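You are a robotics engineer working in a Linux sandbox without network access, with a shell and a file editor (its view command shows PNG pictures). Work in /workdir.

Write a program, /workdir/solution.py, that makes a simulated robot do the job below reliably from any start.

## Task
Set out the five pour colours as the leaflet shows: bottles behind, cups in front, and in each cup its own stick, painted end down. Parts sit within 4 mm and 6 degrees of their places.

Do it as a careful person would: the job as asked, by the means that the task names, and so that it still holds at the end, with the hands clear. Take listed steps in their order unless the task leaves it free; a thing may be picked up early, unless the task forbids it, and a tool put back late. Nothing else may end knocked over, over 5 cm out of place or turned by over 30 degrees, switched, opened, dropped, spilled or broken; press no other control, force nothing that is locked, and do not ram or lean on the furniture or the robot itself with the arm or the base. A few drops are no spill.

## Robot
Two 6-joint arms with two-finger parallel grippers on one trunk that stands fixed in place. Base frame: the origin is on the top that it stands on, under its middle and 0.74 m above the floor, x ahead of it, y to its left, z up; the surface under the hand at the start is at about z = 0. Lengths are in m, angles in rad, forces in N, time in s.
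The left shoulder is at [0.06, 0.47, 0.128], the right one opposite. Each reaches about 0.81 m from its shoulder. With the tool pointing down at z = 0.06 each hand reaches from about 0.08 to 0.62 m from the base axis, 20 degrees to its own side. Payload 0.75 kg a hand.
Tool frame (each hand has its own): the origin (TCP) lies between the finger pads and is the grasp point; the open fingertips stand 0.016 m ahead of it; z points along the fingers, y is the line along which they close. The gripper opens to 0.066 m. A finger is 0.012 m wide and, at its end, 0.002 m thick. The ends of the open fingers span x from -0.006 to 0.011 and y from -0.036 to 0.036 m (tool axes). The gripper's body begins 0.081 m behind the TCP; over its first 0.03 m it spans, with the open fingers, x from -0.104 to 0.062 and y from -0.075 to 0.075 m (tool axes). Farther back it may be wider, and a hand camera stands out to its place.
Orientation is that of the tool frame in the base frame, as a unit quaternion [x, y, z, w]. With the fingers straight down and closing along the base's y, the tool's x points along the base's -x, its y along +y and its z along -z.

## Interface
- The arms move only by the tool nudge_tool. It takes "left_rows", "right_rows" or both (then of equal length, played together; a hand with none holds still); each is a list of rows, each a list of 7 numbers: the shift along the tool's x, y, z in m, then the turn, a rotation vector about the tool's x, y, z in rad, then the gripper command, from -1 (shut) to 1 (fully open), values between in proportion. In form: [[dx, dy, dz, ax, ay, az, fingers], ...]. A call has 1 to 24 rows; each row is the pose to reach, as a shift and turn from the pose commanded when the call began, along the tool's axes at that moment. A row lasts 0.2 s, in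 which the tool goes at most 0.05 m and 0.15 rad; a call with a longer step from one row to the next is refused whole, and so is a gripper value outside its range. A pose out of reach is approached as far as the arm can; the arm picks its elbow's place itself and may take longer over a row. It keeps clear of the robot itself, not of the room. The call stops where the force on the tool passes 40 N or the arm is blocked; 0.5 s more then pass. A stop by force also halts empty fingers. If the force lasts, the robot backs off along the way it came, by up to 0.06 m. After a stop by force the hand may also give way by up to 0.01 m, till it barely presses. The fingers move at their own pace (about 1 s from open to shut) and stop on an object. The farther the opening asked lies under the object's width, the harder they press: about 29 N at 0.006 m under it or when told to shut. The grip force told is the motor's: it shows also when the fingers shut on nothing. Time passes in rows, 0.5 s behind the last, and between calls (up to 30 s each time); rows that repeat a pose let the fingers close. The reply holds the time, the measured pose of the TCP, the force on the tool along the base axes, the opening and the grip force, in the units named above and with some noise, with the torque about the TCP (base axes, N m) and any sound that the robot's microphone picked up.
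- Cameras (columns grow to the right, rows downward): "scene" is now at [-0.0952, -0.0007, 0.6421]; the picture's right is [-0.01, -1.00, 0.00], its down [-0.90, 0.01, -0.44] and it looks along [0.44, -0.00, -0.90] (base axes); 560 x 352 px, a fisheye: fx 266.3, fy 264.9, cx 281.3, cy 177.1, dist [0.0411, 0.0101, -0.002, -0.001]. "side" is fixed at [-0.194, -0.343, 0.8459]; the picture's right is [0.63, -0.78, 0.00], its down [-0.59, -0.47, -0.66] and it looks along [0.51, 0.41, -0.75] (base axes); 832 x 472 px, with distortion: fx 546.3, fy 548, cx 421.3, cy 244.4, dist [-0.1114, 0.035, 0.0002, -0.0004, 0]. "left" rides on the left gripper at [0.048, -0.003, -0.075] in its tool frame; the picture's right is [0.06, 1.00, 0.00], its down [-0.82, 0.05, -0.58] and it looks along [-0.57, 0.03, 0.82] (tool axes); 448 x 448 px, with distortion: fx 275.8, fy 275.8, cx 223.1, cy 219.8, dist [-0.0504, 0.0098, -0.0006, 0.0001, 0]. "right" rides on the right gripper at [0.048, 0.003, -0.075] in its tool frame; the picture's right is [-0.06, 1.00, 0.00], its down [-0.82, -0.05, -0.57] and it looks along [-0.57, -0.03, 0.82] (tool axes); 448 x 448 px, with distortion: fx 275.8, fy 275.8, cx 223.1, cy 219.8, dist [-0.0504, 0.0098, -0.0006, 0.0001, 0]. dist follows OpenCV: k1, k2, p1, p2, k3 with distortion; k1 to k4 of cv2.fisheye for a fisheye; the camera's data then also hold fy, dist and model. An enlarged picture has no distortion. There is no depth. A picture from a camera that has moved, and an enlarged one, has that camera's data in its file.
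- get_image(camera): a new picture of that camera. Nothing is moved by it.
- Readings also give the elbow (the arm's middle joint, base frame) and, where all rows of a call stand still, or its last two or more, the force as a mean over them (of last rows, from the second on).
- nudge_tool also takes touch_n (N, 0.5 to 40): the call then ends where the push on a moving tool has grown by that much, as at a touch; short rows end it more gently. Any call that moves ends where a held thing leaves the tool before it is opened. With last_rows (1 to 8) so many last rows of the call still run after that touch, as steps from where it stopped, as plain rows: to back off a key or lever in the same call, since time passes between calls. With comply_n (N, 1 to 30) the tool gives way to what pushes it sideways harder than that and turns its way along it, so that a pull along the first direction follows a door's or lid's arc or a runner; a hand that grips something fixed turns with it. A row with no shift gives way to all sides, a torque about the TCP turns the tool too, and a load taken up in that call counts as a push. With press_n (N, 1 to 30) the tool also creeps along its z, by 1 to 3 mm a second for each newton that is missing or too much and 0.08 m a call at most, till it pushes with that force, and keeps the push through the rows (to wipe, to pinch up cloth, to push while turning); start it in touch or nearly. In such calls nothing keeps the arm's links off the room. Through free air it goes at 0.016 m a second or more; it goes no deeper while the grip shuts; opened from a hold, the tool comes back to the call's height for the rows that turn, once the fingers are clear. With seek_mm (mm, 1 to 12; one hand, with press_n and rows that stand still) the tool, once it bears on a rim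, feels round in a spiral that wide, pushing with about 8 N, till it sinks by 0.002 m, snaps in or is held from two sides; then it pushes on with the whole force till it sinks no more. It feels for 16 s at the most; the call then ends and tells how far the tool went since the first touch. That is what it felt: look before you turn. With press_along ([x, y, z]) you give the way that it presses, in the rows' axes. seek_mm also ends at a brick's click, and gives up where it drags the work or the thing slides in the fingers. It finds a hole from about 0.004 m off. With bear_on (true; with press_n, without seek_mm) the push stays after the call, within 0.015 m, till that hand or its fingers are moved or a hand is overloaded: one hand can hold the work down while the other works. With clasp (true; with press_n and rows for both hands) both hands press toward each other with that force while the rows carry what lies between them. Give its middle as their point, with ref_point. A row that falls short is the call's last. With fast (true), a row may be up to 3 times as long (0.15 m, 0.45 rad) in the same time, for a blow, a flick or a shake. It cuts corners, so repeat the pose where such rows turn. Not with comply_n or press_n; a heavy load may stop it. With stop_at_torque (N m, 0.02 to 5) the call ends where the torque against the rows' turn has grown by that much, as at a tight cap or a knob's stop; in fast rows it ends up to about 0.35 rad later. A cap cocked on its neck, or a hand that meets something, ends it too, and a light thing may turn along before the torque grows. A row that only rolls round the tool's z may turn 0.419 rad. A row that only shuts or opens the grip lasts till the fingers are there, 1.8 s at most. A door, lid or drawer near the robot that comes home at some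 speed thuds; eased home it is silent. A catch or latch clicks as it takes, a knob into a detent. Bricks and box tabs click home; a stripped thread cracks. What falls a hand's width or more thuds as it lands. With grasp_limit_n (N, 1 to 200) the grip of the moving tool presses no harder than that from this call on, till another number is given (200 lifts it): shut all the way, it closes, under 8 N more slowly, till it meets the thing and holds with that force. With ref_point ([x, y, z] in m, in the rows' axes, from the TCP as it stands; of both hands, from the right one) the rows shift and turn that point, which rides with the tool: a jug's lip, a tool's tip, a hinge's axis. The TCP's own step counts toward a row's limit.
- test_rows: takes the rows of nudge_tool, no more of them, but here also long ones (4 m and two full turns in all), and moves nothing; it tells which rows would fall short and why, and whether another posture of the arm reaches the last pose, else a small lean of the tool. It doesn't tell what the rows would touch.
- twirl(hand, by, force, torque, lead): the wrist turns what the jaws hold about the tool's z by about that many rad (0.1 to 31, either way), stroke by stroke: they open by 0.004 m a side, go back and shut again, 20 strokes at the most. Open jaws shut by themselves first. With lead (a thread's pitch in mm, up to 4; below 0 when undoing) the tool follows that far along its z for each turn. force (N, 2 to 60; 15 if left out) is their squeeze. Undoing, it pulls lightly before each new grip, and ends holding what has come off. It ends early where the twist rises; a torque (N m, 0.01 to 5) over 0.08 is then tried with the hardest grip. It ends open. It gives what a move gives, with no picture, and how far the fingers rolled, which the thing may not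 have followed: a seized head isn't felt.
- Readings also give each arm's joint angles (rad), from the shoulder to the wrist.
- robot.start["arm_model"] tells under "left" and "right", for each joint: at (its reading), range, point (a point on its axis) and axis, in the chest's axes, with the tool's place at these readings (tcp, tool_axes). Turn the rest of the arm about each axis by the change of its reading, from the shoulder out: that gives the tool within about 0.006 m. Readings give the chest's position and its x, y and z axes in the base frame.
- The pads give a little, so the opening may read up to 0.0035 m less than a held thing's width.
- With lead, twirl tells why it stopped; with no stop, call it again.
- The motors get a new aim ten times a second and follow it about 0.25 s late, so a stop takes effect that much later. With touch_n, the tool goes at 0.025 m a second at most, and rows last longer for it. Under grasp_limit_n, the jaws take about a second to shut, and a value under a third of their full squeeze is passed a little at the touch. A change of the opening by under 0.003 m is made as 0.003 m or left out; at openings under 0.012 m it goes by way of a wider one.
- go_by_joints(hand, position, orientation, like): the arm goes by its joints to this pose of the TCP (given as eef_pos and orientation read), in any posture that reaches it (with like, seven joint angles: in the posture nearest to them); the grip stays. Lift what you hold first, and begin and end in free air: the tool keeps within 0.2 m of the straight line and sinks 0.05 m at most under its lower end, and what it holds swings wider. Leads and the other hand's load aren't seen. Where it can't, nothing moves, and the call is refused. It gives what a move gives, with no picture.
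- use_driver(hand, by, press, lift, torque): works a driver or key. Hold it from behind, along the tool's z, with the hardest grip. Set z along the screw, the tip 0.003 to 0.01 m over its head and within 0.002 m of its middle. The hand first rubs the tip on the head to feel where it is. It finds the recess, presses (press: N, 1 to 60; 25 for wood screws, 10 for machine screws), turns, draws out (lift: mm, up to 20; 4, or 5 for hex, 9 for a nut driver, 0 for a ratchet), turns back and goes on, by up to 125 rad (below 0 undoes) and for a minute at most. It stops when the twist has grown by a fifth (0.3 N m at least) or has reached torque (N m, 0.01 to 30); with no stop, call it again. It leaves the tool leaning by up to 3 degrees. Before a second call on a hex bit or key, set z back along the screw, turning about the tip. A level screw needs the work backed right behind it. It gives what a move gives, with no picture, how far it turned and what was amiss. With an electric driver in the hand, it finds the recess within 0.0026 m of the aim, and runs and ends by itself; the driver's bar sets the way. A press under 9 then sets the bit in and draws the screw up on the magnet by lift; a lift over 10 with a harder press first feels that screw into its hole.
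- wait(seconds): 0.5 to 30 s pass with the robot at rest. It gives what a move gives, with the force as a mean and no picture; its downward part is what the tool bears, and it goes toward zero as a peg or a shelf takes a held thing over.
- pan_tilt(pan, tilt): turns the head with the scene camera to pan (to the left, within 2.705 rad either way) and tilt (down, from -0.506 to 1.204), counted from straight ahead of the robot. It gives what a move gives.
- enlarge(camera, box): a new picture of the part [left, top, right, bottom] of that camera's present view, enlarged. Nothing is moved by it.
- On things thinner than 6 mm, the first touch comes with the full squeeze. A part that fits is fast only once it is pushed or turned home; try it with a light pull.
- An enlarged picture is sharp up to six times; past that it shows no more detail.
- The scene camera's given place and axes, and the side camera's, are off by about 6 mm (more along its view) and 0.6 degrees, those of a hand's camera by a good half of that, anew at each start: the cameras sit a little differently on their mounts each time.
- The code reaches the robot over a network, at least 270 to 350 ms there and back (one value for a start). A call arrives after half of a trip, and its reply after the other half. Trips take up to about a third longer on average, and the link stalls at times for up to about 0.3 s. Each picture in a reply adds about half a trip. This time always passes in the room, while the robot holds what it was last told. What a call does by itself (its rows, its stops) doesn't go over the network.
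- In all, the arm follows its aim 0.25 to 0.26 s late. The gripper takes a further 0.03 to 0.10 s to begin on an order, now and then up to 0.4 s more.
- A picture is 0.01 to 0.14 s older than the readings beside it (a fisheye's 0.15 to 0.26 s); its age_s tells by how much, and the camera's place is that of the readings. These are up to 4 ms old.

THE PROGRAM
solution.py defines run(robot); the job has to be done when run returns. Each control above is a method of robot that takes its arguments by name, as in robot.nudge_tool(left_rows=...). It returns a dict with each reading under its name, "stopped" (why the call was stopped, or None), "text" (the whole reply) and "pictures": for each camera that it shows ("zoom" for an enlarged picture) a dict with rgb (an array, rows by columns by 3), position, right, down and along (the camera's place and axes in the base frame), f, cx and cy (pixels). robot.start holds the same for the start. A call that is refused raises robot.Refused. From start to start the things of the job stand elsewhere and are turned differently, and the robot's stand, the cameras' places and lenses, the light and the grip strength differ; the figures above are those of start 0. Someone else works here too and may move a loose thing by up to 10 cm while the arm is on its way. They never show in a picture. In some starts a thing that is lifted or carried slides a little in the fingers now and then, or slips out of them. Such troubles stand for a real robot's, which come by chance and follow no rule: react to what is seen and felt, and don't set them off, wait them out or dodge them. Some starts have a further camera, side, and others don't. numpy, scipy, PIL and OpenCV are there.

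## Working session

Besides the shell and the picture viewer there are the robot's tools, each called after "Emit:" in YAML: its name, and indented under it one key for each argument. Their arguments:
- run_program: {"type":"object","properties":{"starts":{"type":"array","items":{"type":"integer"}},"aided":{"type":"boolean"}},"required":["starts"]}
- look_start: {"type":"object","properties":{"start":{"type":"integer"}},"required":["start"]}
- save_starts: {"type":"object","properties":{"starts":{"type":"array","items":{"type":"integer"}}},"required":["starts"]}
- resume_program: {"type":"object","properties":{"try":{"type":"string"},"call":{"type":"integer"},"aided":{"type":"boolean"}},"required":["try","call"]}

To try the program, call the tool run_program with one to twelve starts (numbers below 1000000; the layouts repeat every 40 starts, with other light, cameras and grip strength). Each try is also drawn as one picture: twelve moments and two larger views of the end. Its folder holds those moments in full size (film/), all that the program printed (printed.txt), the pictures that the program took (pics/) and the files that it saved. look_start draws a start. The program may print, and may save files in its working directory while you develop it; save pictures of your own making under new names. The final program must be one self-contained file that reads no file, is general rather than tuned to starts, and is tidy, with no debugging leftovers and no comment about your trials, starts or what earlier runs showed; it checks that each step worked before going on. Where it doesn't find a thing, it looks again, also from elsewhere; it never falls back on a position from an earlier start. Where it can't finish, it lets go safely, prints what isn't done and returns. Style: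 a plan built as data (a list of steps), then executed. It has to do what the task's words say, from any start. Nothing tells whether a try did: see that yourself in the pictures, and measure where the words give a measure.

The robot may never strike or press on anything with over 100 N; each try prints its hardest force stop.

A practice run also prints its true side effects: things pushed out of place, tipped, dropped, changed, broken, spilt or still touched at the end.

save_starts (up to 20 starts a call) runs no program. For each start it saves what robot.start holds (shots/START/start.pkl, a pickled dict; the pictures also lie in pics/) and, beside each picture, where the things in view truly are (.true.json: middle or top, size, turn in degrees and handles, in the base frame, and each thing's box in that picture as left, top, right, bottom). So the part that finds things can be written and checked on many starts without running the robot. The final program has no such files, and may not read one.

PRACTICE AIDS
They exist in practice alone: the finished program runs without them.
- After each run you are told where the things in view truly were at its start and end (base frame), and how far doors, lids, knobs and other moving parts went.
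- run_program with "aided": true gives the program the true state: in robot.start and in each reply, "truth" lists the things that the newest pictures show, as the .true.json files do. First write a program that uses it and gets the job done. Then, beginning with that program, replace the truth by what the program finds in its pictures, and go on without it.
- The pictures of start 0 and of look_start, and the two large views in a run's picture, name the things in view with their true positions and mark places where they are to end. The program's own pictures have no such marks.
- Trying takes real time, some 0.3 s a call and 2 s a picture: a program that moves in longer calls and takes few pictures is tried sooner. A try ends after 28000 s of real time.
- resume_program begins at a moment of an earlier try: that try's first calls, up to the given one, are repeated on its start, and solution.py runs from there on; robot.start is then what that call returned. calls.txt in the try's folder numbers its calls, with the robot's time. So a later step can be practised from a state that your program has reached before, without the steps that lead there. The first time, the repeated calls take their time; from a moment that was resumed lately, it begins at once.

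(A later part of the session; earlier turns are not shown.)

View /tmp/m.png

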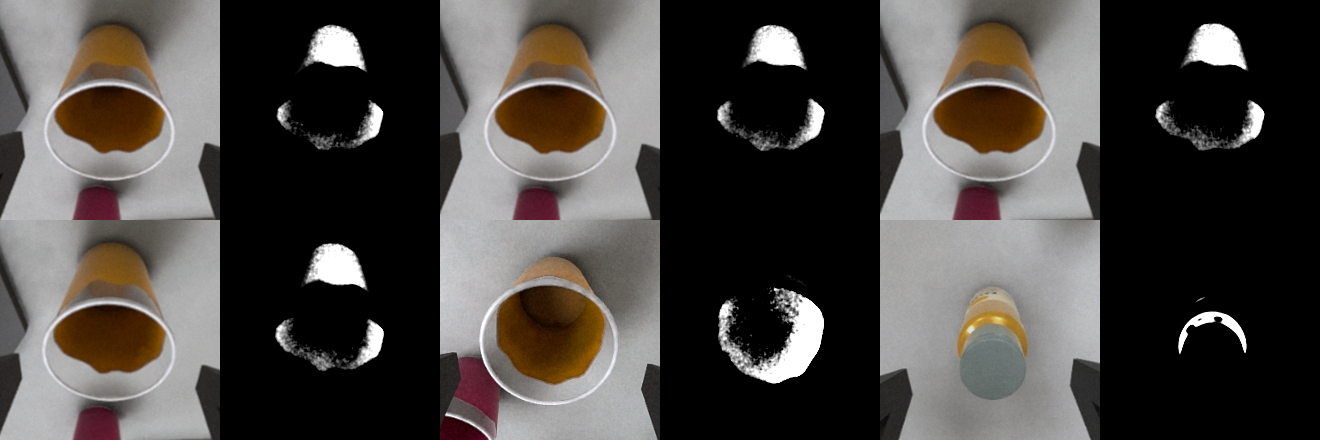

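```bash
cd /workdir/dev; wc -l src/*; cat src/10_base.py src/20_view.py
```

```text
  171 src/10_base.py
  236 src/20_view.py
  183 src/30_shapes.py
   80 src/40_kinematics.py
  177 src/50_arm.py
  225 src/60_finding.py
  154 src/70_planning.py
  326 src/80_job.py
 1552 total
"""Sets out the five pour colours on the tray as the leaflet shows: bottles, then cups, then sticks.

The head camera finds the tray, the leaflet and the things. The tray's rings then serve as a
calibration target for both arms, and every grasp and set-down is aimed by the hand's own camera.
What one arm cannot bring to its place is passed to the other: bottles and cups by way of the
table, sticks from hand to hand.
"""
import functools
import itertools
from collections import namedtuple

import cv2
import numpy as np
from scipy.optimize import least_squares, linear_sum_assignment
from scipy.spatial.distance import cdist
from scipy.spatial.transform import Rotation

# Hue (degrees), its tolerance, least saturation, and the two channels whose contrast shows the paint.
PAINTS = {
    "copper": (13, 9, 0.26, 0, 1),
    "teal": (190, 22, 0.22, 1, 0),
    "violet": (261, 22, 0.22, 2, 1),
    "berry": (338, 14, 0.30, 0, 1),
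    "gold": (38, 6, 0.57, 1, 2),
}

# The tray: x to the back, y to the left, origin on the table under its middle.
PITCH, BOARD_TOP, BOARD_HALF = 0.08, 0.012, (0.067, 0.205)
Ring = namedtuple("Ring", "x inner outer top")
RINGS = {"bottle": Ring(0.036, 0.0185, 0.0218, 0.040), "cup": Ring(-0.036, 0.0251, 0.0285, 0.034)}

# The things: origin at the foot, z along the axis; a stick's x is the normal of its face.
BOTTLE_R, BOTTLE_H, BOTTLE_HEEL, SHOULDER = 0.0155, 0.1037, 0.002, 0.0793
LABEL_FROM, LABEL_TO, CAP_R, CAP_FROM = 0.009, 0.0504, 0.01265, 0.0842
CUP_FOOT_R, CUP_TOP_R, CUP_RIM_R, CUP_BEAD, CUP_H, CUP_PAINT = 0.020, 0.028, 0.0295, 0.0011, 0.0693, 0.052
STICK_L, STICK_W, STICK_T, STICK_PAINT = 0.114, 0.014, 0.002, 0.062
PAINT_LEVELS = {"bottle": (0.008, 0.065), "cup": (0.028,), "stick": (0.03, 0.045)}
RACK_TOP, RACK_FLOOR, RACK_HALF = 0.030, 0.006, (0.022, 0.105)

# The gripper, in tool axes: the middle of a pad, and the corners that the hand's camera sees of an open finger.
FULL_OPEN, PAD_X = 0.066, 0.003
FINGER_CORNERS = [(0.0083, 0.033, 0.017), (-0.0018, 0.033, 0.017), (0.0109, 0.045, -0.001), (-0.0137, 0.036, -0.019)]
FINGER_SLICES = [0.017, 0.007, -0.005, -0.019, -0.037, -0.058, -0.08]
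GRIPPER_BOXES = [((-0.023, -0.077, -0.105), (0.023, 0.077, -0.077)), ((-0.042, -0.026, -0.14), (0.029, 0.026, -0.083)),
                 ((-0.113, -0.026, -0.14), (-0.04, 0.026, -0.087)), ((0.022, -0.015, -0.093), (0.064, 0.015, -0.067))]

# The leaflet: origin in the middle of its foot edge. Its pictures show the five places from left to right,
# between the given spots (to the left, up the card).
CARD_HALF, CARD_LENGTH, CARD_LEAN = 0.21, 0.302, np.radians(29.5)
CARD_PLAN = ((-0.0742, 0.047), (-0.1962, 0.0885))
CARD_ROWS = [((-0.0885, 0.059), (-0.1835, 0.059)), ((-0.0885, 0.213), (-0.176, 0.2005)),
             ((0.0395, 0.221), (-0.0475, 0.208)), ((0.044, 0.076), (-0.042, 0.063))]

X, Y, Z = np.eye(3)


class Trouble(Exception):
    """A step did not work out; the message says what was seen or felt."""


# ---------------------------------------------------------------- geometry

def turn(vector):
    return cv2.Rodrigues(np.asarray(vector, float))[0]


def turn_of(R):
    return Rotation.from_matrix(R).as_rotvec()


def about(axis, angles):
    """Rotations about one axis by any number of angles."""
    K, angles = np.cross(np.eye(3), axis), np.asarray(angles, float)[..., None, None]
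    return np.eye(3) + np.sin(angles) * K + (1 - np.cos(angles)) * (K @ K)


def pose(position=(0, 0, 0), R=np.eye(3)):
    T = np.zeros(np.broadcast_shapes(np.shape(position)[:-1], R.shape[:-2]) + (4, 4))
    T[..., :3, :3], T[..., :3, 3], T[..., 3, 3] = R, position, 1
    return T


def inv(T):
    return np.linalg.inv(T)


def apply(T, points):
    """One pose applied to any array of points, or many poses to a list of points."""
    moved = np.asarray(points, float) @ np.swapaxes(T[..., :3, :3], -1, -2)
    return moved + (T[:3, 3] if T.ndim == 2 else T[..., None, :3, 3])


def shifted(T, shift):
    return pose(T[..., :3, 3] + shift, T[..., :3, :3])


def twist(six):
    return pose(six[:3], turn(six[3:]))


def offset(A, B):
    """The shift and the turn, in base axes, that lead from pose A to pose B."""
    return np.concatenate([B[..., :3, 3] - A[..., :3, 3], turn_of((B @ inv(A))[..., :3, :3])], -1)


def between(A, B, share):
    d = offset(A, B) * share
    return pose(A[:3, 3] + d[:3], turn(d[3:]) @ A[:3, :3])


def norm(v):
    return np.linalg.norm(v, axis=-1)


def unit(v):
    return v / (norm(v)[..., None] + 1e-12)


def wrap(angle):
    return (angle + np.pi) % (2 * np.pi) - np.pi


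def swing(a, b):
    """The least rotation that takes direction a to direction b."""
    axis = np.cross(a, b)
    return turn(unit(axis) * np.arctan2(norm(axis), np.dot(a, b)))


def lean_of(T):
    return np.arccos(np.clip(T[..., 2, 2], -1, 1))


def grid(*axes):
    return np.stack(np.meshgrid(*axes, indexing="ij"), -1).reshape(-1, len(axes))


def steps(half, step):
    n = int(np.ceil(half / step - 1e-9))
    return np.arange(-n, n + 1) * step


def circle(z, radius, n=24):
    a = np.arange(n) * 2 * np.pi / n
    return np.stack([radius * np.cos(a), radius * np.sin(a), np.full(n, z)], 1)


Solid = namedtuple("Solid", "T half radius")


def box(T, centre, half):
    return Solid(T @ pose(centre), np.array(half), 0.0)


def cylinder(T, low, high, radius):
    return Solid(T @ pose([0, 0, (low + high) / 2]), np.array([0, 0, (high - low) / 2]), radius)


def distance(points, solids):
    """Signed distance of points to the nearest solid, for distances up to 0.1 m."""
    flat = points.reshape(-1, 3).astype(np.float32)
    nearest = np.full(len(flat), 0.1, np.float32)
    low, high = flat.min(0), flat.max(0)
    for T, half, radius in solids:
        if norm(np.clip(T[:3, 3], low, high) - T[:3, 3]) > norm(half) + radius + 0.1:
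            continue
        T, half = T.astype(np.float32), half.astype(np.float32)
        x, y, z = np.abs(T[:3, :3].T @ (flat - T[:3, 3]).T) - half[:, None]
        across = np.hypot(np.maximum(x, 0), np.maximum(y, 0)) + np.minimum(np.maximum(x, y), 0) - radius
        outside = np.hypot(np.maximum(across, 0), np.maximum(z, 0))
        nearest = np.minimum(nearest, outside + np.minimum(np.maximum(across, z), 0))
    return nearest.reshape(points.shape[:-1])
# ---------------------------------------------------------------- pictures

def sample(image, uv):
    flat = uv.reshape(-1, 2).astype(np.float32)
    padded = np.concatenate([flat, np.zeros((1024 - len(flat) % 1024, 2), np.float32)]).reshape(-1, 1024, 2)
    values = cv2.remap(image, padded, None, cv2.INTER_LINEAR, borderMode=cv2.BORDER_REPLICATE)
    return values.reshape((-1,) + image.shape[2:])[:len(flat)].reshape(uv.shape[:-1] + image.shape[2:])


def ramp(value, middle, width):
    return np.clip(0.5 + (value - middle) / width, 0, 1)


def camera_pose(picture):
    u, _, vt = np.linalg.svd(np.array([picture["right"], picture["down"], picture["along"]], float).T)
    return pose(picture["position"], u @ vt)


class View:
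    """A picture with its lens and pose, white-balanced so that the table is grey 1."""

    def __init__(self, picture, T, white=None):
        self.T = T
        self.f = np.array([picture["f"], picture.get("fy", picture["f"])], float)
        self.c = np.array([picture["cx"], picture["cy"]], float)
        self.lens, self.k = picture.get("model"), picture.get("dist")
        raw = np.asarray(picture["rgb"], np.float32)
        self.size = np.array(raw.shape[1::-1])
        self.white = self.table_colour(raw, white)
        self.rgb = raw / self.white
        self.maps = {}

    @property
    def eye(self):
        return self.T[:3, 3]

    def table_colour(self, raw, otherwise):
        uv = grid(np.arange(4, self.size[0], 8), np.arange(4, self.size[1], 8))
        ray = self.ray(uv)
        spot = self.eye - ray * self.eye[2] / np.minimum(ray[:, 2:], -1e-3)
        colours = raw[uv[:, 1], uv[:, 0]]
        grey = (colours.max(1) > 90) & (colours.min(1) > 0.76 * colours.max(1))
        table = grey & (abs(spot[:, 0] - 0.3) < 0.27) & (abs(spot[:, 1]) < 0.6)
        if table.sum() > 200:
            return np.median(colours[table], 0)
        if otherwise is not None:
            return otherwise
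        return np.median(colours[grey] if grey.any() else colours + 1, 0)

    def bend(self, xy):
        r2, k = (xy ** 2).sum(-1, keepdims=True), self.k
        if self.lens == "fisheye":
            r = np.sqrt(r2) + 1e-12
            t = np.arctan(r)
            return xy / r * t * (1 + k[0] * t ** 2 + k[1] * t ** 4 + k[2] * t ** 6 + k[3] * t ** 8)
        if self.lens is None:
            return xy
        r2, x, y = np.minimum(r2, 3), xy[..., :1], xy[..., 1:]
        skew = [2 * k[2] * x * y + k[3] * (r2 + 2 * x * x), k[2] * (r2 + 2 * y * y) + 2 * k[3] * x * y]
        return xy * (1 + k[0] * r2 + k[1] * r2 ** 2 + k[4] * r2 ** 3) + np.concatenate(skew, -1)

    def px(self, points):
        local = (np.asarray(points, float) - self.eye) @ self.T[:3, :3]
        return self.bend(local[..., :2] / np.maximum(local[..., 2:], 2e-3)) * self.f + self.c

    def ray(self, uv):
        bent = (np.asarray(uv, float) - self.c) / self.f
        xy = bent
        for _ in range(12 if self.lens else 0):
            xy = xy + bent - self.bend(xy)
        return np.concatenate([xy, np.ones_like(xy[..., :1])], -1) @ self.T[:3, :3].T

    def on_level(self, uv, z):
        ray = self.ray(uv)
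        return self.eye + ray * (z - self.eye[2]) / np.minimum(ray[..., 2:], -1e-3)

    def holds(self, uv, margin=3):
        return ((uv >= margin) & (uv <= self.size - 1 - margin)).all(-1)

    def scale(self, point):
        """Pixels to the metre at that point."""
        return self.f[0] / max((point - self.eye) @ self.T[:3, 2], 0.03)

    def map(self, name):
        if name not in self.maps:
            self.maps[name] = self.make_map(name)
        return self.maps[name]

    def make_map(self, name):
        if name == "soft":
            return cv2.GaussianBlur(self.rgb, (0, 0), 0.7)
        soft = self.map("soft")
        if name == "hsv":
            return cv2.cvtColor(soft, cv2.COLOR_RGB2HSV)
        if name == "light":
            return np.log((soft.min(2) + soft.mean(2)) / 2 + 0.13)
        if name == "any":
            return np.log(soft + 0.13) * 0.6
        if name == "dim":
            return -self.map("light")
        if name == "shade":
            return -np.minimum(soft.max(2), 0.7)
        if name == "warm":
            return (soft[..., 0] - soft[..., 2]) / (soft[..., 0] + soft[..., 2] + 0.1)
        if name == "robot":
            dark = (soft.max(2) < 0.42) & (np.ptp(soft, axis=2) < 0.06)
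            dark = cv2.morphologyEx(dark.astype(np.float32), cv2.MORPH_OPEN, np.ones((3, 3)))
            return cv2.dilate(cv2.morphologyEx(dark, cv2.MORPH_CLOSE, np.ones((7, 7))), np.ones((5, 5)))
        high, low = PAINTS[name][3:]
        return (soft[..., high] - soft[..., low]) / (soft[..., high] + soft[..., low] + 0.1)

    def tint(self, hue, tolerance, least, most=2.0):
        h, s, v = self.map("hsv").transpose(2, 0, 1)
        near = 1 - ramp(abs((h - hue + 180) % 360 - 180), tolerance, 4)
        return near * ramp(s, least, 0.1) * (1 - ramp(s, most, 0.1)) * ramp(s * v, 0.07, 0.04)

    def paint(self, colour):
        """How surely each pixel shows that paint."""
        if ("paint", colour) not in self.maps:
            self.maps["paint", colour] = self.tint(*PAINTS[colour][:3])
        return self.maps["paint", colour]

    def ridges(self, width):
        """Bright bands up to that many pixels wide."""
        size = int(2 * width + 5) | 1
        kernel = cv2.getStructuringElement(cv2.MORPH_ELLIPSE, (size, size))
        return np.minimum(cv2.morphologyEx(self.map("light"), cv2.MORPH_TOPHAT, kernel), 0.3) * (1 - self.map("robot"))


# ---------------------------------------------------------------- fitting outlines to edges

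# Points of an outline, its direction there, and the way across it in which the named map falls.
Edge = namedtuple("Edge", "points along across map")
Fit = namedtuple("Fit", "T information matched share")


def hoop(z, radius, name, across, eye=None, side=0, n=48):
    """A circle round the axis; across is (outward, upward); side keeps the near (1) or far (-1) part."""
    points = circle(z, radius, n)
    outward = circle(0, 1, n)
    keep = np.ones(n, bool) if not side else side * (outward @ eye - radius) > 0
    return Edge(points[keep], np.cross(Z, outward)[keep], (across[0] * outward + across[1] * Z)[keep], name)


def bead(z, radius, thickness, eye):
    """Both borders of a round-edged rim as seen from the eye."""
    middle = hoop(z, radius, "any", (1, 0))
    across = unit(np.cross(middle.along, eye - middle.points))
    return [middle._replace(points=middle.points + side * thickness * across, across=side * across) for side in (-1, 1)]


def line(start, end, across, name, n=10):
    points = np.linspace(start, end, n)
    return Edge(points, np.tile(unit(points[-1] - points[0]), (n, 1)), np.tile(across, (n, 1)), name)


def flanks(low, high, name, eye, n=10):
    """The two lines that bound a cone from (z, radius) low to high, as seen from the eye."""
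    slope = (high[1] - low[1]) / (high[0] - low[0])
    cosine = (low[1] + slope * (eye[2] - low[0])) / max(norm(eye[:2]), 1e-6)
    if abs(cosine) > 0.9:
        return []
    outward = [turn(Z * (np.arctan2(eye[1], eye[0]) + side * np.arccos(cosine))) @ X for side in (-1, 1)]
    return [line(o * low[1] + Z * low[0], o * high[1] + Z * high[0], o, name, n) for o in outward]


def unblocked(points, eye, solids):
    if not solids or not len(points):
        return np.ones(len(points), bool)
    way = eye - points
    along = np.minimum(np.geomspace(0.004, 0.2, 26), 0.8 * norm(way)[:, None])
    return distance(points[:, None] + along[..., None] * unit(way)[:, None], solids).min(1) > 0


def project_outline(view, outline, T, solids):
    """The outline's visible points: model points, pixels, image normals and the names of their maps."""
    edges = outline(apply(inv(T), view.eye))
    points, along, across = (np.concatenate([edge[i] for edge in edges]) for i in range(3))
    names = np.concatenate([[edge.map] * len(edge.points) for edge in edges])
    uv = view.px(apply(T, points))
    normal = unit(view.px(apply(T, points + 1e-4 * along)) - uv)[:, ::-1] * [1, -1]
    normal *= np.sign(((view.px(apply(T, points + 1e-4 * across)) - uv) * normal).sum(1, keepdims=True))
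    seen = view.holds(uv, 4) & ((sample(view.map("robot"), uv) < 0.2) | np.isin(names, ["any", "dim", "shade"]))
    seen[seen] = unblocked(apply(T, points[seen]), view.eye, solids)
    return points[seen], uv[seen], normal[seen], names[seen]


def fall(view, names, uv, normal, span=0.6):
    """How fast each point's map falls along its normal; uv may hold several places for each point."""
    rate = np.zeros(uv.shape[:-1])
    for name in set(names):
        own = names == name
        step = normal[own, None] * span
        change = sample(view.map(name), uv[own] - step) - sample(view.map(name), uv[own] + step)
        rate[own] = norm(change) if name == "any" else change
    return rate * view.holds(uv)


def snap(view, outline, guesses, solids=(), span=0.6):
    """The guess at which the outline best lies on edges; the middle one is taken to show what is in sight."""
    points, _, normal, names = project_outline(view, outline, guesses[len(guesses) // 2], solids)
    if len(points) < 8:
        return guesses[len(guesses) // 2]
    uv = view.px(apply(guesses, points)).swapaxes(0, 1)
    return guesses[np.clip(fall(view, names, uv, normal, span), -0.03 * span, 0.1 * span).sum(0).argmax()]


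def fit_outline(view, outline, T, frame, spread, solids=(), reaches=(3, 2, 1.5)):
    """Moves the outline onto the picture's edges; spread is the prior's, as shift and turn about frame."""
    start, six, prior = T, np.zeros(6), np.diag(1 / np.square(spread))
    for reach in reaches:
        points, uv, normal, names = project_outline(view, outline, T, solids)
        if len(points) < 8:
            return Fit(T, prior, 0, 0.0)
        across = steps(reach + 0.25, 0.25)
        places = uv[:, None] + across[:, None] * normal[:, None]
        beside = normal[:, None, ::-1] * [1, -1]
        rate = sum(fall(view, names, places + side * beside, normal) for side in (-1, 0, 1)) / 3
        peak = rate[:, 1:-1].argmax(1) + 1
        before, top, after = (rate[np.arange(len(peak)), peak + i] for i in (-1, 0, 1))
        found = uv + normal * (across[peak] + (before - after) / (8 * (before - 2 * top + after) - 1e-9))[:, None]
        strength = np.clip(top / 0.05, 0, 1) ** 2 * (top > 0.012) * (top >= before) * (top >= after)
        found[strength == 0] = uv[strength == 0]

        def miss(motion):
            return ((view.px(apply(frame @ twist(motion) @ inv(frame) @ start, points)) - found) * normal).sum(1)

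        for _ in range(4):
            misses = miss(six)
            J = np.stack([(miss(six + d) - misses) / 1e-6 for d in np.eye(6) * 1e-6], 1)
            weight = strength / (1 + (3 * misses / reach) ** 2) * min(1, 40 / (strength.sum() + 1e-6)) / 0.3 ** 2
            information = J.T @ (weight[:, None] * J) + prior
            six = six - np.linalg.solve(information, J.T @ (weight * misses) + prior @ six)
        T = frame @ twist(six) @ inv(frame) @ start
    matched = int(((abs(miss(six)) < 0.9) & (strength > 0)).sum())
    return Fit(T, information, matched, matched / len(points))
```

```bash
cd /workdir/dev; cat src/30_shapes.py src/40_kinematics.py src/50_arm.py
```

```text
# ---------------------------------------------------------------- shapes

def socket_centre(kind, column):
    """In the tray's axes; column 0 is the leftmost."""
    return np.array([RINGS[kind].x, (2 - column) * PITCH, BOARD_TOP])


def tray_outline(_eye):
    edges = []
    for (kind, ring), column in itertools.product(RINGS.items(), range(5)):
        for radius, way in ((ring.inner, -1), (ring.outer, 1)):
            edge = hoop(ring.top - BOARD_TOP, radius, "light", (way, 0), n=36)
            edges.append(edge._replace(points=edge.points + socket_centre(kind, column)))
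    return edges


def ring_middles():
    return np.concatenate([circle(ring.top - BOARD_TOP, (ring.inner + ring.outer) / 2, 14) + socket_centre(kind, column)
                           for kind, ring in RINGS.items() for column in range(5)])


def tray_solids(tray):
    rings = [cylinder(tray @ pose(socket_centre(kind, column)), 0, ring.top - BOARD_TOP, ring.outer)
             for kind, ring in RINGS.items() for column in range(5)]
    return rings + [box(tray, Z * BOARD_TOP / 2, [*BOARD_HALF, BOARD_TOP / 2])]


def best_on_rings(view, guesses, rings):
    """The guess of the tray's pose that puts these points of its rings on bright bands."""
    width = 0.0035 * view.scale(guesses[len(guesses) // 2][:3, 3])
    bands = cv2.GaussianBlur(view.ridges(min(width, 9)), (0, 0), 2) - 0.05 * (1 - view.map("robot"))
    scores = []
    for part in np.array_split(guesses, len(guesses) // 2000 + 1):
        uv = view.px(apply(part, rings))
        scores.append((sample(bands, uv) * view.holds(uv)).sum(1))
    return guesses[np.concatenate(scores).argmax()]


def on_card(spots):
    spots = np.asarray(spots, float)
    return 0.004 * Z + spots[..., :1] * Y + spots[..., 1:] * (turn(Y * CARD_LEAN) @ Z)


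def card_outline(_eye):
    edges = []
    for ((left, low), (right, high)), way in ((((CARD_HALF, 0.003), (-CARD_HALF, CARD_LENGTH)), 1), (CARD_PLAN, -1)):
        corners = on_card([(left, low), (right, low), (right, high), (left, high)])
        for start, end in zip(corners, np.roll(corners, -1, 0)):
            outward = unit((start + end) / 2 - corners.mean(0))
            edges.append(line(start + (end - start) / 20, end - (end - start) / 20, way * outward, "light", 9))
    return edges


def card_solids(card):
    leaning = box(card @ pose(R=turn(Y * CARD_LEAN)), [0.03, 0, CARD_LENGTH / 2], [0.03, CARD_HALF, CARD_LENGTH / 2])
    return [leaning, box(card, [0.16, 0, 0.13], [0.04, CARD_HALF, 0.13])]


def finger_outline(_eye):
    """The edges round the open fingertips as the hand's camera sees them, in tool axes."""
    edges = []
    for side in (-1, 1):
        near, far, top, under = np.array(FINGER_CORNERS) * [1, side, 1]
        edges += [line(near + 0.1 * (top - near), top, X, "shade", 14),
                  line(near + 0.2 * (far - near), near + 0.8 * (far - near), -side * Y, "shade", 8),
                  line(far + 0.1 * (under - far), under, -side * Y, "shade", 14)]
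    return edges


def cup_radius(z):
    return CUP_FOOT_R + (CUP_TOP_R - CUP_FOOT_R) * z / CUP_H


def stick_corners(low, high):
    return grid([-STICK_T / 2, STICK_T / 2], [-STICK_W / 2, STICK_W / 2], [low, high])


class Thing:
    """A bottle, cup or stick: its shape, its colour and where it was last seen."""

    def __init__(self, kind, colour):
        self.kind, self.colour, self.T = kind, colour, None

    def __str__(self):
        return f"the {self.colour} {self.kind}"

    def solids(self, T=None):
        T = self.T if T is None else T
        if self.kind == "bottle":
            return [cylinder(T, 0, CAP_FROM, BOTTLE_R), cylinder(T, CAP_FROM, BOTTLE_H, CAP_R)]
        if self.kind == "cup":
            return [cylinder(T, 0, CUP_H / 2, cup_radius(CUP_H / 2)), cylinder(T, CUP_H / 2, CUP_H, CUP_RIM_R)]
        return [box(T, [0, 0, STICK_L / 2], [STICK_T / 2, STICK_W / 2, STICK_L / 2])]

    def spheres(self):
        """Rows of centre and radius that fill the thing, in its own axes."""
        if self.kind == "stick":
            return grid([0], [-0.004, 0.004], np.linspace(0.003, STICK_L - 0.003, 15), [0.003])
        levels = ([(z, BOTTLE_R) for z in (0.005, 0.03, 0.055, 0.08)] if self.kind == "bottle"
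                  else [(z, cup_radius(z) + 0.001) for z in (0.005, 0.025, 0.045, 0.065)])
        return np.concatenate([np.c_[circle(z, r - 0.005, 8), np.full(8, 0.005)] for z, r in levels])

    def patches(self):
        """Convex parts from foot to top, each with 1 if painted, 0 if not, and None if it may be either."""
        def part(low, high):
            return np.concatenate([circle(*low, 16), circle(*high, 16)])

        if self.kind == "bottle":
            return [(part((0, BOTTLE_R), (LABEL_FROM, BOTTLE_R)), 1),
                    (part((LABEL_FROM, BOTTLE_R), (LABEL_TO, BOTTLE_R)), 0),
                    (part((LABEL_TO, BOTTLE_R), (SHOULDER, BOTTLE_R)), 1),
                    (part((CAP_FROM, CAP_R), (BOTTLE_H, CAP_R)), 0)]
        if self.kind == "cup":
            return [(part((0, CUP_FOOT_R), (CUP_PAINT, cup_radius(CUP_PAINT))), 1)]
        return [(stick_corners(0, RACK_TOP - RACK_FLOOR), None), (stick_corners(RACK_TOP - RACK_FLOOR, STICK_PAINT), 1)]

    def outline(self, eye):
        paint = self.colour
        if self.kind == "bottle":
            return [hoop(BOTTLE_HEEL, BOTTLE_R, paint, (0, -1), eye, 1),
                    hoop(LABEL_FROM, BOTTLE_R, "light", (0, -1), eye, 1),
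                    hoop(LABEL_TO, BOTTLE_R, "light", (0, 1), eye, 1),
                    hoop(SHOULDER, BOTTLE_R, paint, (1, 0), eye, -1),
                    hoop(CAP_FROM, CAP_R, paint, (0, 1), eye, 1),
                    hoop(BOTTLE_H - 0.0005, CAP_R, "dim", (1, 0), eye, -1),
                    *flanks((LABEL_FROM + 0.002, BOTTLE_R), (LABEL_TO - 0.002, BOTTLE_R), "warm", eye),
                    *flanks((LABEL_TO + 0.002, BOTTLE_R), (SHOULDER - 0.002, BOTTLE_R), paint, eye)]
        if self.kind == "cup":
            sides = flanks((0.004, cup_radius(0.004)), (0.04, cup_radius(0.04)), "any", eye, 5)
            foot = [hoop(0.001, CUP_FOOT_R, name, (1, 0), eye, 1) for name in (paint, "light") if sides]
            return bead(CUP_H, CUP_RIM_R - CUP_BEAD, CUP_BEAD, eye) + sides + foot
        edges = []
        for side in (-1, 1):
            y = side * STICK_W / 2
            edges += [line([0, y, 0.008], [0, y, STICK_PAINT - 0.008], side * Y, paint, 16),
                      line([0, y, STICK_PAINT + 0.008], [0, y, STICK_L - 0.008], side * Y, "warm", 12)]
        outward = np.array([[0, np.cos(a), np.sin(a)] for a in np.linspace(0.4, np.pi - 0.4, 9)])
        top, tip = outward * STICK_W / 2 + Z * (STICK_L - STICK_W / 2), (Z - outward) * STICK_W / 2
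        return edges + [Edge(top, np.cross(X, outward), outward, "warm"), Edge(tip, np.cross(X, outward), -outward, paint)]

    def lying(self):
        """Its pose when it lies on the table with its top toward x."""
        if self.kind == "cup":
            taper = np.arctan2(CUP_RIM_R - CUP_FOOT_R, CUP_H)
            return pose(Z * CUP_FOOT_R * np.cos(taper), turn(Y * (np.pi / 2 - taper)))
        return pose(Z * (BOTTLE_R if self.kind == "bottle" else STICK_T / 2), turn(Y * np.pi / 2))

    def own_blockers(self, T):
        """The cap hides part of a bottle's own outline."""
        return [cylinder(T, CAP_FROM + 0.002, BOTTLE_H - 0.001, CAP_R - 0.0005)] if self.kind == "bottle" else []


def uncovered(view, solids, point):
    """Marks the pixels in which neither the robot nor one of these solids stands before that point."""
    mask = 1 - view.map("robot")
    for T, half, radius in solids:
        if 0.04 < (T[:3, 3] - view.eye) @ view.T[:3, 2] and norm(T[:3, 3] - view.eye) < norm(point - view.eye):
            shell = (grid(*np.c_[-half, half])[:, None] + circle(0, radius, 12)).reshape(-1, 3)
            hull = cv2.convexHull(view.px(apply(T, shell)).astype(np.float32))[:, 0]
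            cv2.fillConvexPoly(mask, np.round(np.clip(hull, -4000, 4000)).astype(np.int32), 0.0)
    return mask


def likeness(view, thing, T, mask):
    """Overlap (0 to 1) of the thing's paint, were it at T, with that paint in the picture; and the share in sight."""
    patches = thing.patches()[::1 if apply(inv(T), view.eye)[2] > 0.05 else -1]
    hulls = [(cv2.convexHull(view.px(apply(T, points)).astype(np.float32))[:, 0], kind) for points, kind in patches]
    corners = np.concatenate([hull for hull, _ in hulls])
    border = 0.008 * view.scale(T[:3, 3])
    low, high = np.floor(corners.min(0) - border).astype(int), np.ceil(corners.max(0) + border).astype(int)
    start, end = np.maximum(low, 0), np.minimum(high, view.size)
    if (end <= start).any() or (high - low).max() > 2 * view.size.max():
        return 0.0, 0.0
    drawn = np.zeros((high - low)[::-1], np.uint8)
    for hull, kind in hulls:
        cv2.fillConvexPoly(drawn, np.round((hull - low) * 16).astype(np.int32), 2 if kind is None else kind, shift=4)
    whole = (drawn == 1).sum()
    drawn = drawn[start[1] - low[1]:end[1] - low[1], start[0] - low[0]:end[0] - low[0]]
    window = np.s_[start[1]:end[1], start[0]:end[0]]
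    paint, painted = view.paint(thing.colour)[window], drawn == 1
    counts = (drawn < 2) * np.maximum(mask[window], paint)
    union = (counts * np.maximum(paint, painted)).sum()
    return (counts * paint * painted).sum() / (union + 0.1 * whole + 1), (counts * painted).sum() / (whole + 1)
# ---------------------------------------------------------------- the arms' build

SHOULDERS = {"left": np.array([0.06, 0.47, 0.128]), "right": np.array([0.06, -0.47, 0.128])}
UPPER_ARM, FOREARM, HAND = np.array([0.05955, 0, 0.3]), 0.3, 0.1998
TOOL_AXES = np.array([[0, 0, 1.0], [0, 1, 0], [-1, 0, 0]])
DOWN = np.diag([-1.0, 1, -1])
JOINT_RANGES = np.array([[-2.4, -1.7, 0.45, -2.3, 0.3, -2.85], [2.4, 1.12, 2.95, 2.3, 2.08, 2.85]])
JOINT_LEVERS = np.array([0.5, 0.5, 0.4, 0.25, 0.25, 0.2])


def chain(side, q):
    """Elbow, wrist and the tool's pose, for any number of postures."""
    upper = about(Z, q[..., 0]) @ about(Y, q[..., 1])
    fore = upper @ about(Y, q[..., 2] - np.pi / 2)
    hand = fore @ about(X, q[..., 3]) @ about(Y, q[..., 4]) @ about(X, q[..., 5])
    elbow = SHOULDERS[side] + upper @ UPPER_ARM
    wrist = elbow + FOREARM * fore[..., 0]
    return elbow, wrist, pose(wrist + HAND * hand[..., 0], hand @ TOOL_AXES)


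def posture(side, T):
    """The joint angles, elbow up, for any number of tool poses; out of reach, the elbow comes out straight."""
    x, y, z = np.moveaxis(T[..., :3, 3] - HAND * T[..., :3, 2] - SHOULDERS[side], -1, 0)
    upper, crook = norm(UPPER_ARM), np.arctan2(UPPER_ARM[0], UPPER_ARM[2])
    bend = np.arccos(np.clip((x * x + y * y + z * z - upper ** 2 - FOREARM ** 2) / (2 * upper * FOREARM), -1, 1))
    waist, elbow = np.arctan2(y, x), bend + crook
    shoulder = np.arctan2(np.hypot(x, y), z) - np.arctan2(FOREARM * np.sin(bend), upper + FOREARM * np.cos(bend)) - crook
    W = about(Y, np.pi / 2 - shoulder - elbow) @ about(Z, -waist) @ T[..., :3, :3] @ TOOL_AXES.T
    wrist = [np.arctan2(W[..., 1, 0], -W[..., 2, 0]), np.arccos(np.clip(W[..., 0, 0], -1, 1)),
             np.arctan2(W[..., 0, 1], W[..., 0, 2])]
    return np.stack([waist, shoulder, elbow, *wrist], -1)


def leeway(q):
    """How far each posture is from the ends of the joints' ranges; negative beyond them."""
    return np.minimum(q - JOINT_RANGES[0], JOINT_RANGES[1] - q).min(-1)


def joint_line(a, b, step):
    n = int(np.ceil(norm((b - a) * JOINT_LEVERS) / step)) + 1
    return np.linspace(a, b, n + 1)[1:]


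def finger_solids(T, opening):
    solids = []
    for side, (tip, root) in itertools.product((-1, 1), zip(FINGER_SLICES, FINGER_SLICES[1:])):
        back = FINGER_SLICES[0] - (tip + root) / 2
        width, thickness = min(0.0052 + 0.31 * back, 0.026), min(0.0015 + 0.18 * back, 0.013)
        centre = [PAD_X, side * (opening / 2 + thickness), (tip + root) / 2]
        solids.append(box(T, centre, [width, thickness, (tip - root) / 2]))
    return solids


def gripper_solids(T, opening):
    body = [box(T, (np.array(low) + high) / 2, (np.array(high) - low) / 2) for low, high in GRIPPER_BOXES]
    return finger_solids(T, opening) + body


def filling(solids):
    """Rows of centre and radius of spheres that fill these boxes."""
    rows = []
    for T, half, _ in solids:
        radius = min(0.012, half.min())
        counts = np.ceil(2 * (half - radius) / max(1.6 * radius, 0.006)).astype(int) + 1
        centres = grid(*(np.linspace(-h, h, n) for h, n in zip(half - radius, counts)))
        rows.append(np.c_[apply(T, centres), np.full(len(centres), radius + 0.0005)])
    return np.concatenate(rows)


def hand_spheres(opening):
    return np.r_[filling(gripper_solids(np.eye(4), opening)), grid([0], [0], [-0.16, -0.2], [0.038])]


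def rod(start, end, radius):
    return cylinder(pose(start, swing(Z, unit(end - start))), -radius / 2, norm(end - start) + radius / 2, radius)


def plinth(side):
    T = pose(SHOULDERS[side] * [1, 1, 0])
    return [cylinder(T, 0, 0.025, 0.108), cylinder(T, 0, 0.16, 0.07)]
# ---------------------------------------------------------------- an arm

# Command less reading at which each joint comes to rest, going down and going up.
SLACK = np.array([[-2.5, -21, -18, -3, -2, -3], [2.5, -3, -4, 3, 4, 3]]) * 1e-3
# Spread of the faults that set the true tool off its reading: base pose, joint zeros, tool pose.
FAULT_SPREAD = np.array([12, 12, 8, 10, 10, 15, 12, 12, 12, 60, 60, 60, 1.5, 1.5, 3, 5, 5, 5]) * 1e-3
Sighting = namedtuple("Sighting", "q camera covariance")


class Arm:
    """Moves in true poses: it learns its faults from sightings of the tray and leads its joints by their slack."""

    def __init__(self, robot, side):
        self.robot, self.side = robot, side
        self.faults, self.slack, self.sightings = np.zeros(18), SLACK.copy(), []
        self.command, self.anchored, self.white = None, False, None
        self.opening, self.load, self.hold = FULL_OPEN, None, None
        self.note(robot.start)
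        self.mount = inv(self.reading) @ camera_pose(robot.start["pictures"][side])

    def note(self, reply):
        R = Rotation.from_quat(reply[f"{self.side}_orientation"]).as_matrix()
        self.reading = pose(reply[f"{self.side}_eef_pos"], R)
        self.q = posture(self.side, self.reading)
        self.width = reply[f"{self.side}_grip_width"]

    def pose_at(self, q, faults=None):
        base, zeros, tool = np.split(self.faults if faults is None else faults, 3)
        return twist(base) @ chain(self.side, q + zeros)[2] @ twist(tool)

    def joints_for(self, T):
        base, zeros, tool = np.split(self.faults, 3)
        return posture(self.side, inv(twist(base)) @ T @ inv(twist(tool))) - zeros

    @property
    def T(self):
        return self.pose_at(self.q)

    def solids(self, q=None):
        q = self.q if q is None else q
        (elbow, wrist, _), T = chain(self.side, q), self.pose_at(q)
        links = [rod(SHOULDERS[self.side], elbow, 0.05), rod(elbow, wrist, 0.035), cylinder(T, -0.23, -0.135, 0.037)]
        return links + gripper_solids(T, self.width) + (self.load.solids(T @ self.hold) if self.load else [])

    def spheres(self):
        """The hand and what it holds, in tool axes."""
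        parts = [hand_spheres(max(self.width, self.opening))]
        if self.load:
            held = self.load.spheres()
            parts.append(np.c_[apply(self.hold, held[:, :3]), held[:, 3]])
        return np.concatenate(parts)

    def clearance(self, q, spheres, solids):
        """The gap that hand and forearm keep in each of these postures."""
        elbow, wrist, _ = chain(self.side, q)
        forearm = np.linspace(elbow, wrist, 7, axis=-2)
        hand = distance(apply(self.pose_at(q), spheres[:, :3]), solids + plinth(self.side)) - spheres[:, 3]
        return np.minimum(hand.min(-1), distance(forearm, solids).min(-1) - 0.04)

    # ---- moving

    def anchor(self):
        """Rows count from the commanded pose, which is known again after a move by joints."""
        T = chain(self.side, self.q + SLACK.mean(0))[2]
        try:
            self.note(self.robot.go_by_joints(hand=self.side, position=T[:3, 3].tolist(),
                                              orientation=Rotation.from_matrix(T[:3, :3]).as_quat().tolist()))
            self.command, self.anchored = T, True
        except self.robot.Refused:
            pass

    def send(self, commands, **options):
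        if self.command is None:
            self.command = chain(self.side, self.q + SLACK.mean(0))[2]
        poses = [self.command]
        for T in commands:
            start, step = poses[-1], offset(poses[-1], T)
            parts = int(max(norm(step[:3]) / 0.048, norm(step[3:]) / 0.125)) + 1
            poses += [between(start, T, (i + 1) / parts) for i in range(parts)]
        for batch in np.array_split(np.array(poses[1:]), (len(poses) + 14) // 16):
            local = inv(self.command) @ batch
            fingers = np.full(len(batch), np.clip(2 * self.opening / FULL_OPEN - 1, -1, 1))
            rows = np.c_[local[:, :3, 3], turn_of(local[:, :3, :3]), fingers]
            reply = self.robot.nudge_tool(**{f"{self.side}_rows": rows.tolist()}, **options)
            self.note(reply)
            self.command = batch[-1]
            if reply["stopped"]:
                self.command, self.anchored = None, False
                raise Trouble(f"the {self.side} arm stopped: {reply['stopped']}")

    def follow(self, path, free=True):
        """Goes through these postures; in free air it also learns the slack from where it comes to rest."""
        at, way, aims = self.q, np.zeros(6, int), []
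        aim = self.q + self.slack.mean(0) if self.command is None else posture(self.side, self.command)
        for goal in path:
            moving = abs(goal - at) > 0.0004
            turning = moving & (np.sign(goal - at) != way)
            way = np.where(moving, np.sign(goal - at), way).astype(int)
            lead = np.where(way > 0, self.slack[1], self.slack[0])
            if turning[:3].any() and not aims:
                aims.append(np.where(moving, at + lead, aim))
            at, aim = np.where(moving, goal, at), np.where(moving, goal + lead, aim)
            aims.append(aim)
        self.send(chain(self.side, np.array(aims + [aim]))[2])
        if free:
            seen = np.clip(aim - self.q, SLACK - 0.014, SLACK + 0.014)
            self.slack = np.where([way < 0, way > 0], seen, self.slack)

    def glide(self, T, step=0.008, free=True):
        """Goes to T in a straight line."""
        start, gap = self.T, offset(self.T, T)
        n = int(max(norm(gap[:3]) / step, norm(gap[3:]) / 0.06)) + 1
        path = self.joints_for(np.array([between(start, T, (i + 1) / n) for i in range(n)]))
        if leeway(path).min() < min(-0.12, leeway(self.q) - 0.01):
            raise Trouble(f"the {self.side} arm is at the end of its reach")
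        self.follow(path, free)

    def miss(self, T, point=np.zeros(3)):
        """How far that point of the tool is from where T would have it."""
        return apply(T, point) - apply(self.T, point)

    def settle(self, T, onward, tolerance, point=np.zeros(3)):
        """Comes to T, again and again if need be, with every joint running as it will in going on by onward."""
        goal = self.joints_for(T)
        run = self.joints_for(shifted(T, 0.008 * unit(onward))) - goal
        back = goal - np.copysign(np.maximum(abs(run), 0.004), run)
        for _ in range(4):
            self.follow([back, back, *np.linspace(back, goal, 4)[1:]])
            miss = self.miss(T, point)
            if norm(np.cross(miss, unit(onward))) < tolerance and norm(miss) < 3 * tolerance:
                return

    def set_fingers(self, opening, **options):
        self.opening = opening
        self.send([chain(self.side, self.q + SLACK.mean(0))[2] if self.command is None else self.command], **options)

    # ---- seeing

    def look(self):
        view = View(self.robot.get_image(camera=self.side)["pictures"][self.side], self.T @ self.mount, self.white)
        self.white = view.white
        return view

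    def find_fingers(self, view):
        """Sets the camera's mount by the open fingertips in its picture."""
        view.T = self.mount
        T = snap(view, finger_outline, pose(grid(steps(0.012, 0.0004), steps(0.012, 0.0004), [0])))
        fit = fit_outline(view, finger_outline, T, pose(view.eye), [0.0035] * 3 + [0.006] * 3, reaches=(8, 5, 3, 2, 1.5))
        if fit.share > 0.7:
            self.mount = inv(fit.T) @ self.mount
        view.T = self.T @ self.mount
        return fit.share > 0.7

    def learn(self, view, tray, solids):
        """Refits the arm's faults with this picture of the tray; tells whether the tray was recognised."""
        doubt = [0.2, 0.06, 0.04, 0.03, 0.016][min(len(self.sightings), 4)]
        hand = pose(self.T[:3, 3])
        swings = Rotation.from_rotvec(grid(*[steps(doubt, min(doubt / 4, 0.016))] * 3)).as_matrix()
        guesses = hand @ pose(R=swings) @ inv(hand) @ tray
        rings = ring_middles()
        rings = rings[unblocked(apply(tray, rings), view.eye, solids)]
        fit = fit_outline(view, tray_outline, best_on_rings(view, guesses, rings), hand,
                          [0.01] * 3 + [0.04] * 3, solids, reaches=(7, 5, 3, 2, 1.5))
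        if fit.matched < 70 or fit.share < 0.55:
            return False
        self.sightings.append(Sighting(self.q, tray @ inv(fit.T) @ view.T, inv(fit.information)))
        q, cameras, covariances = (np.array(column) for column in zip(*self.sightings))
        noise = np.diag(np.square([0.0005] * 3 + [0.002] * 3)) * np.r_[np.ones(len(q) - 1), 0.04][:, None, None]
        weights = inv(np.linalg.cholesky(covariances + noise))

        def misses(scaled):
            gaps = offset(self.pose_at(q, scaled * FAULT_SPREAD), cameras @ inv(self.mount))
            return np.r_[(weights @ gaps[..., None]).ravel(), scaled]

        self.faults = least_squares(misses, self.faults / FAULT_SPREAD, loss="soft_l1", f_scale=2.5).x * FAULT_SPREAD
        view.T = self.T @ self.mount
        return True
```

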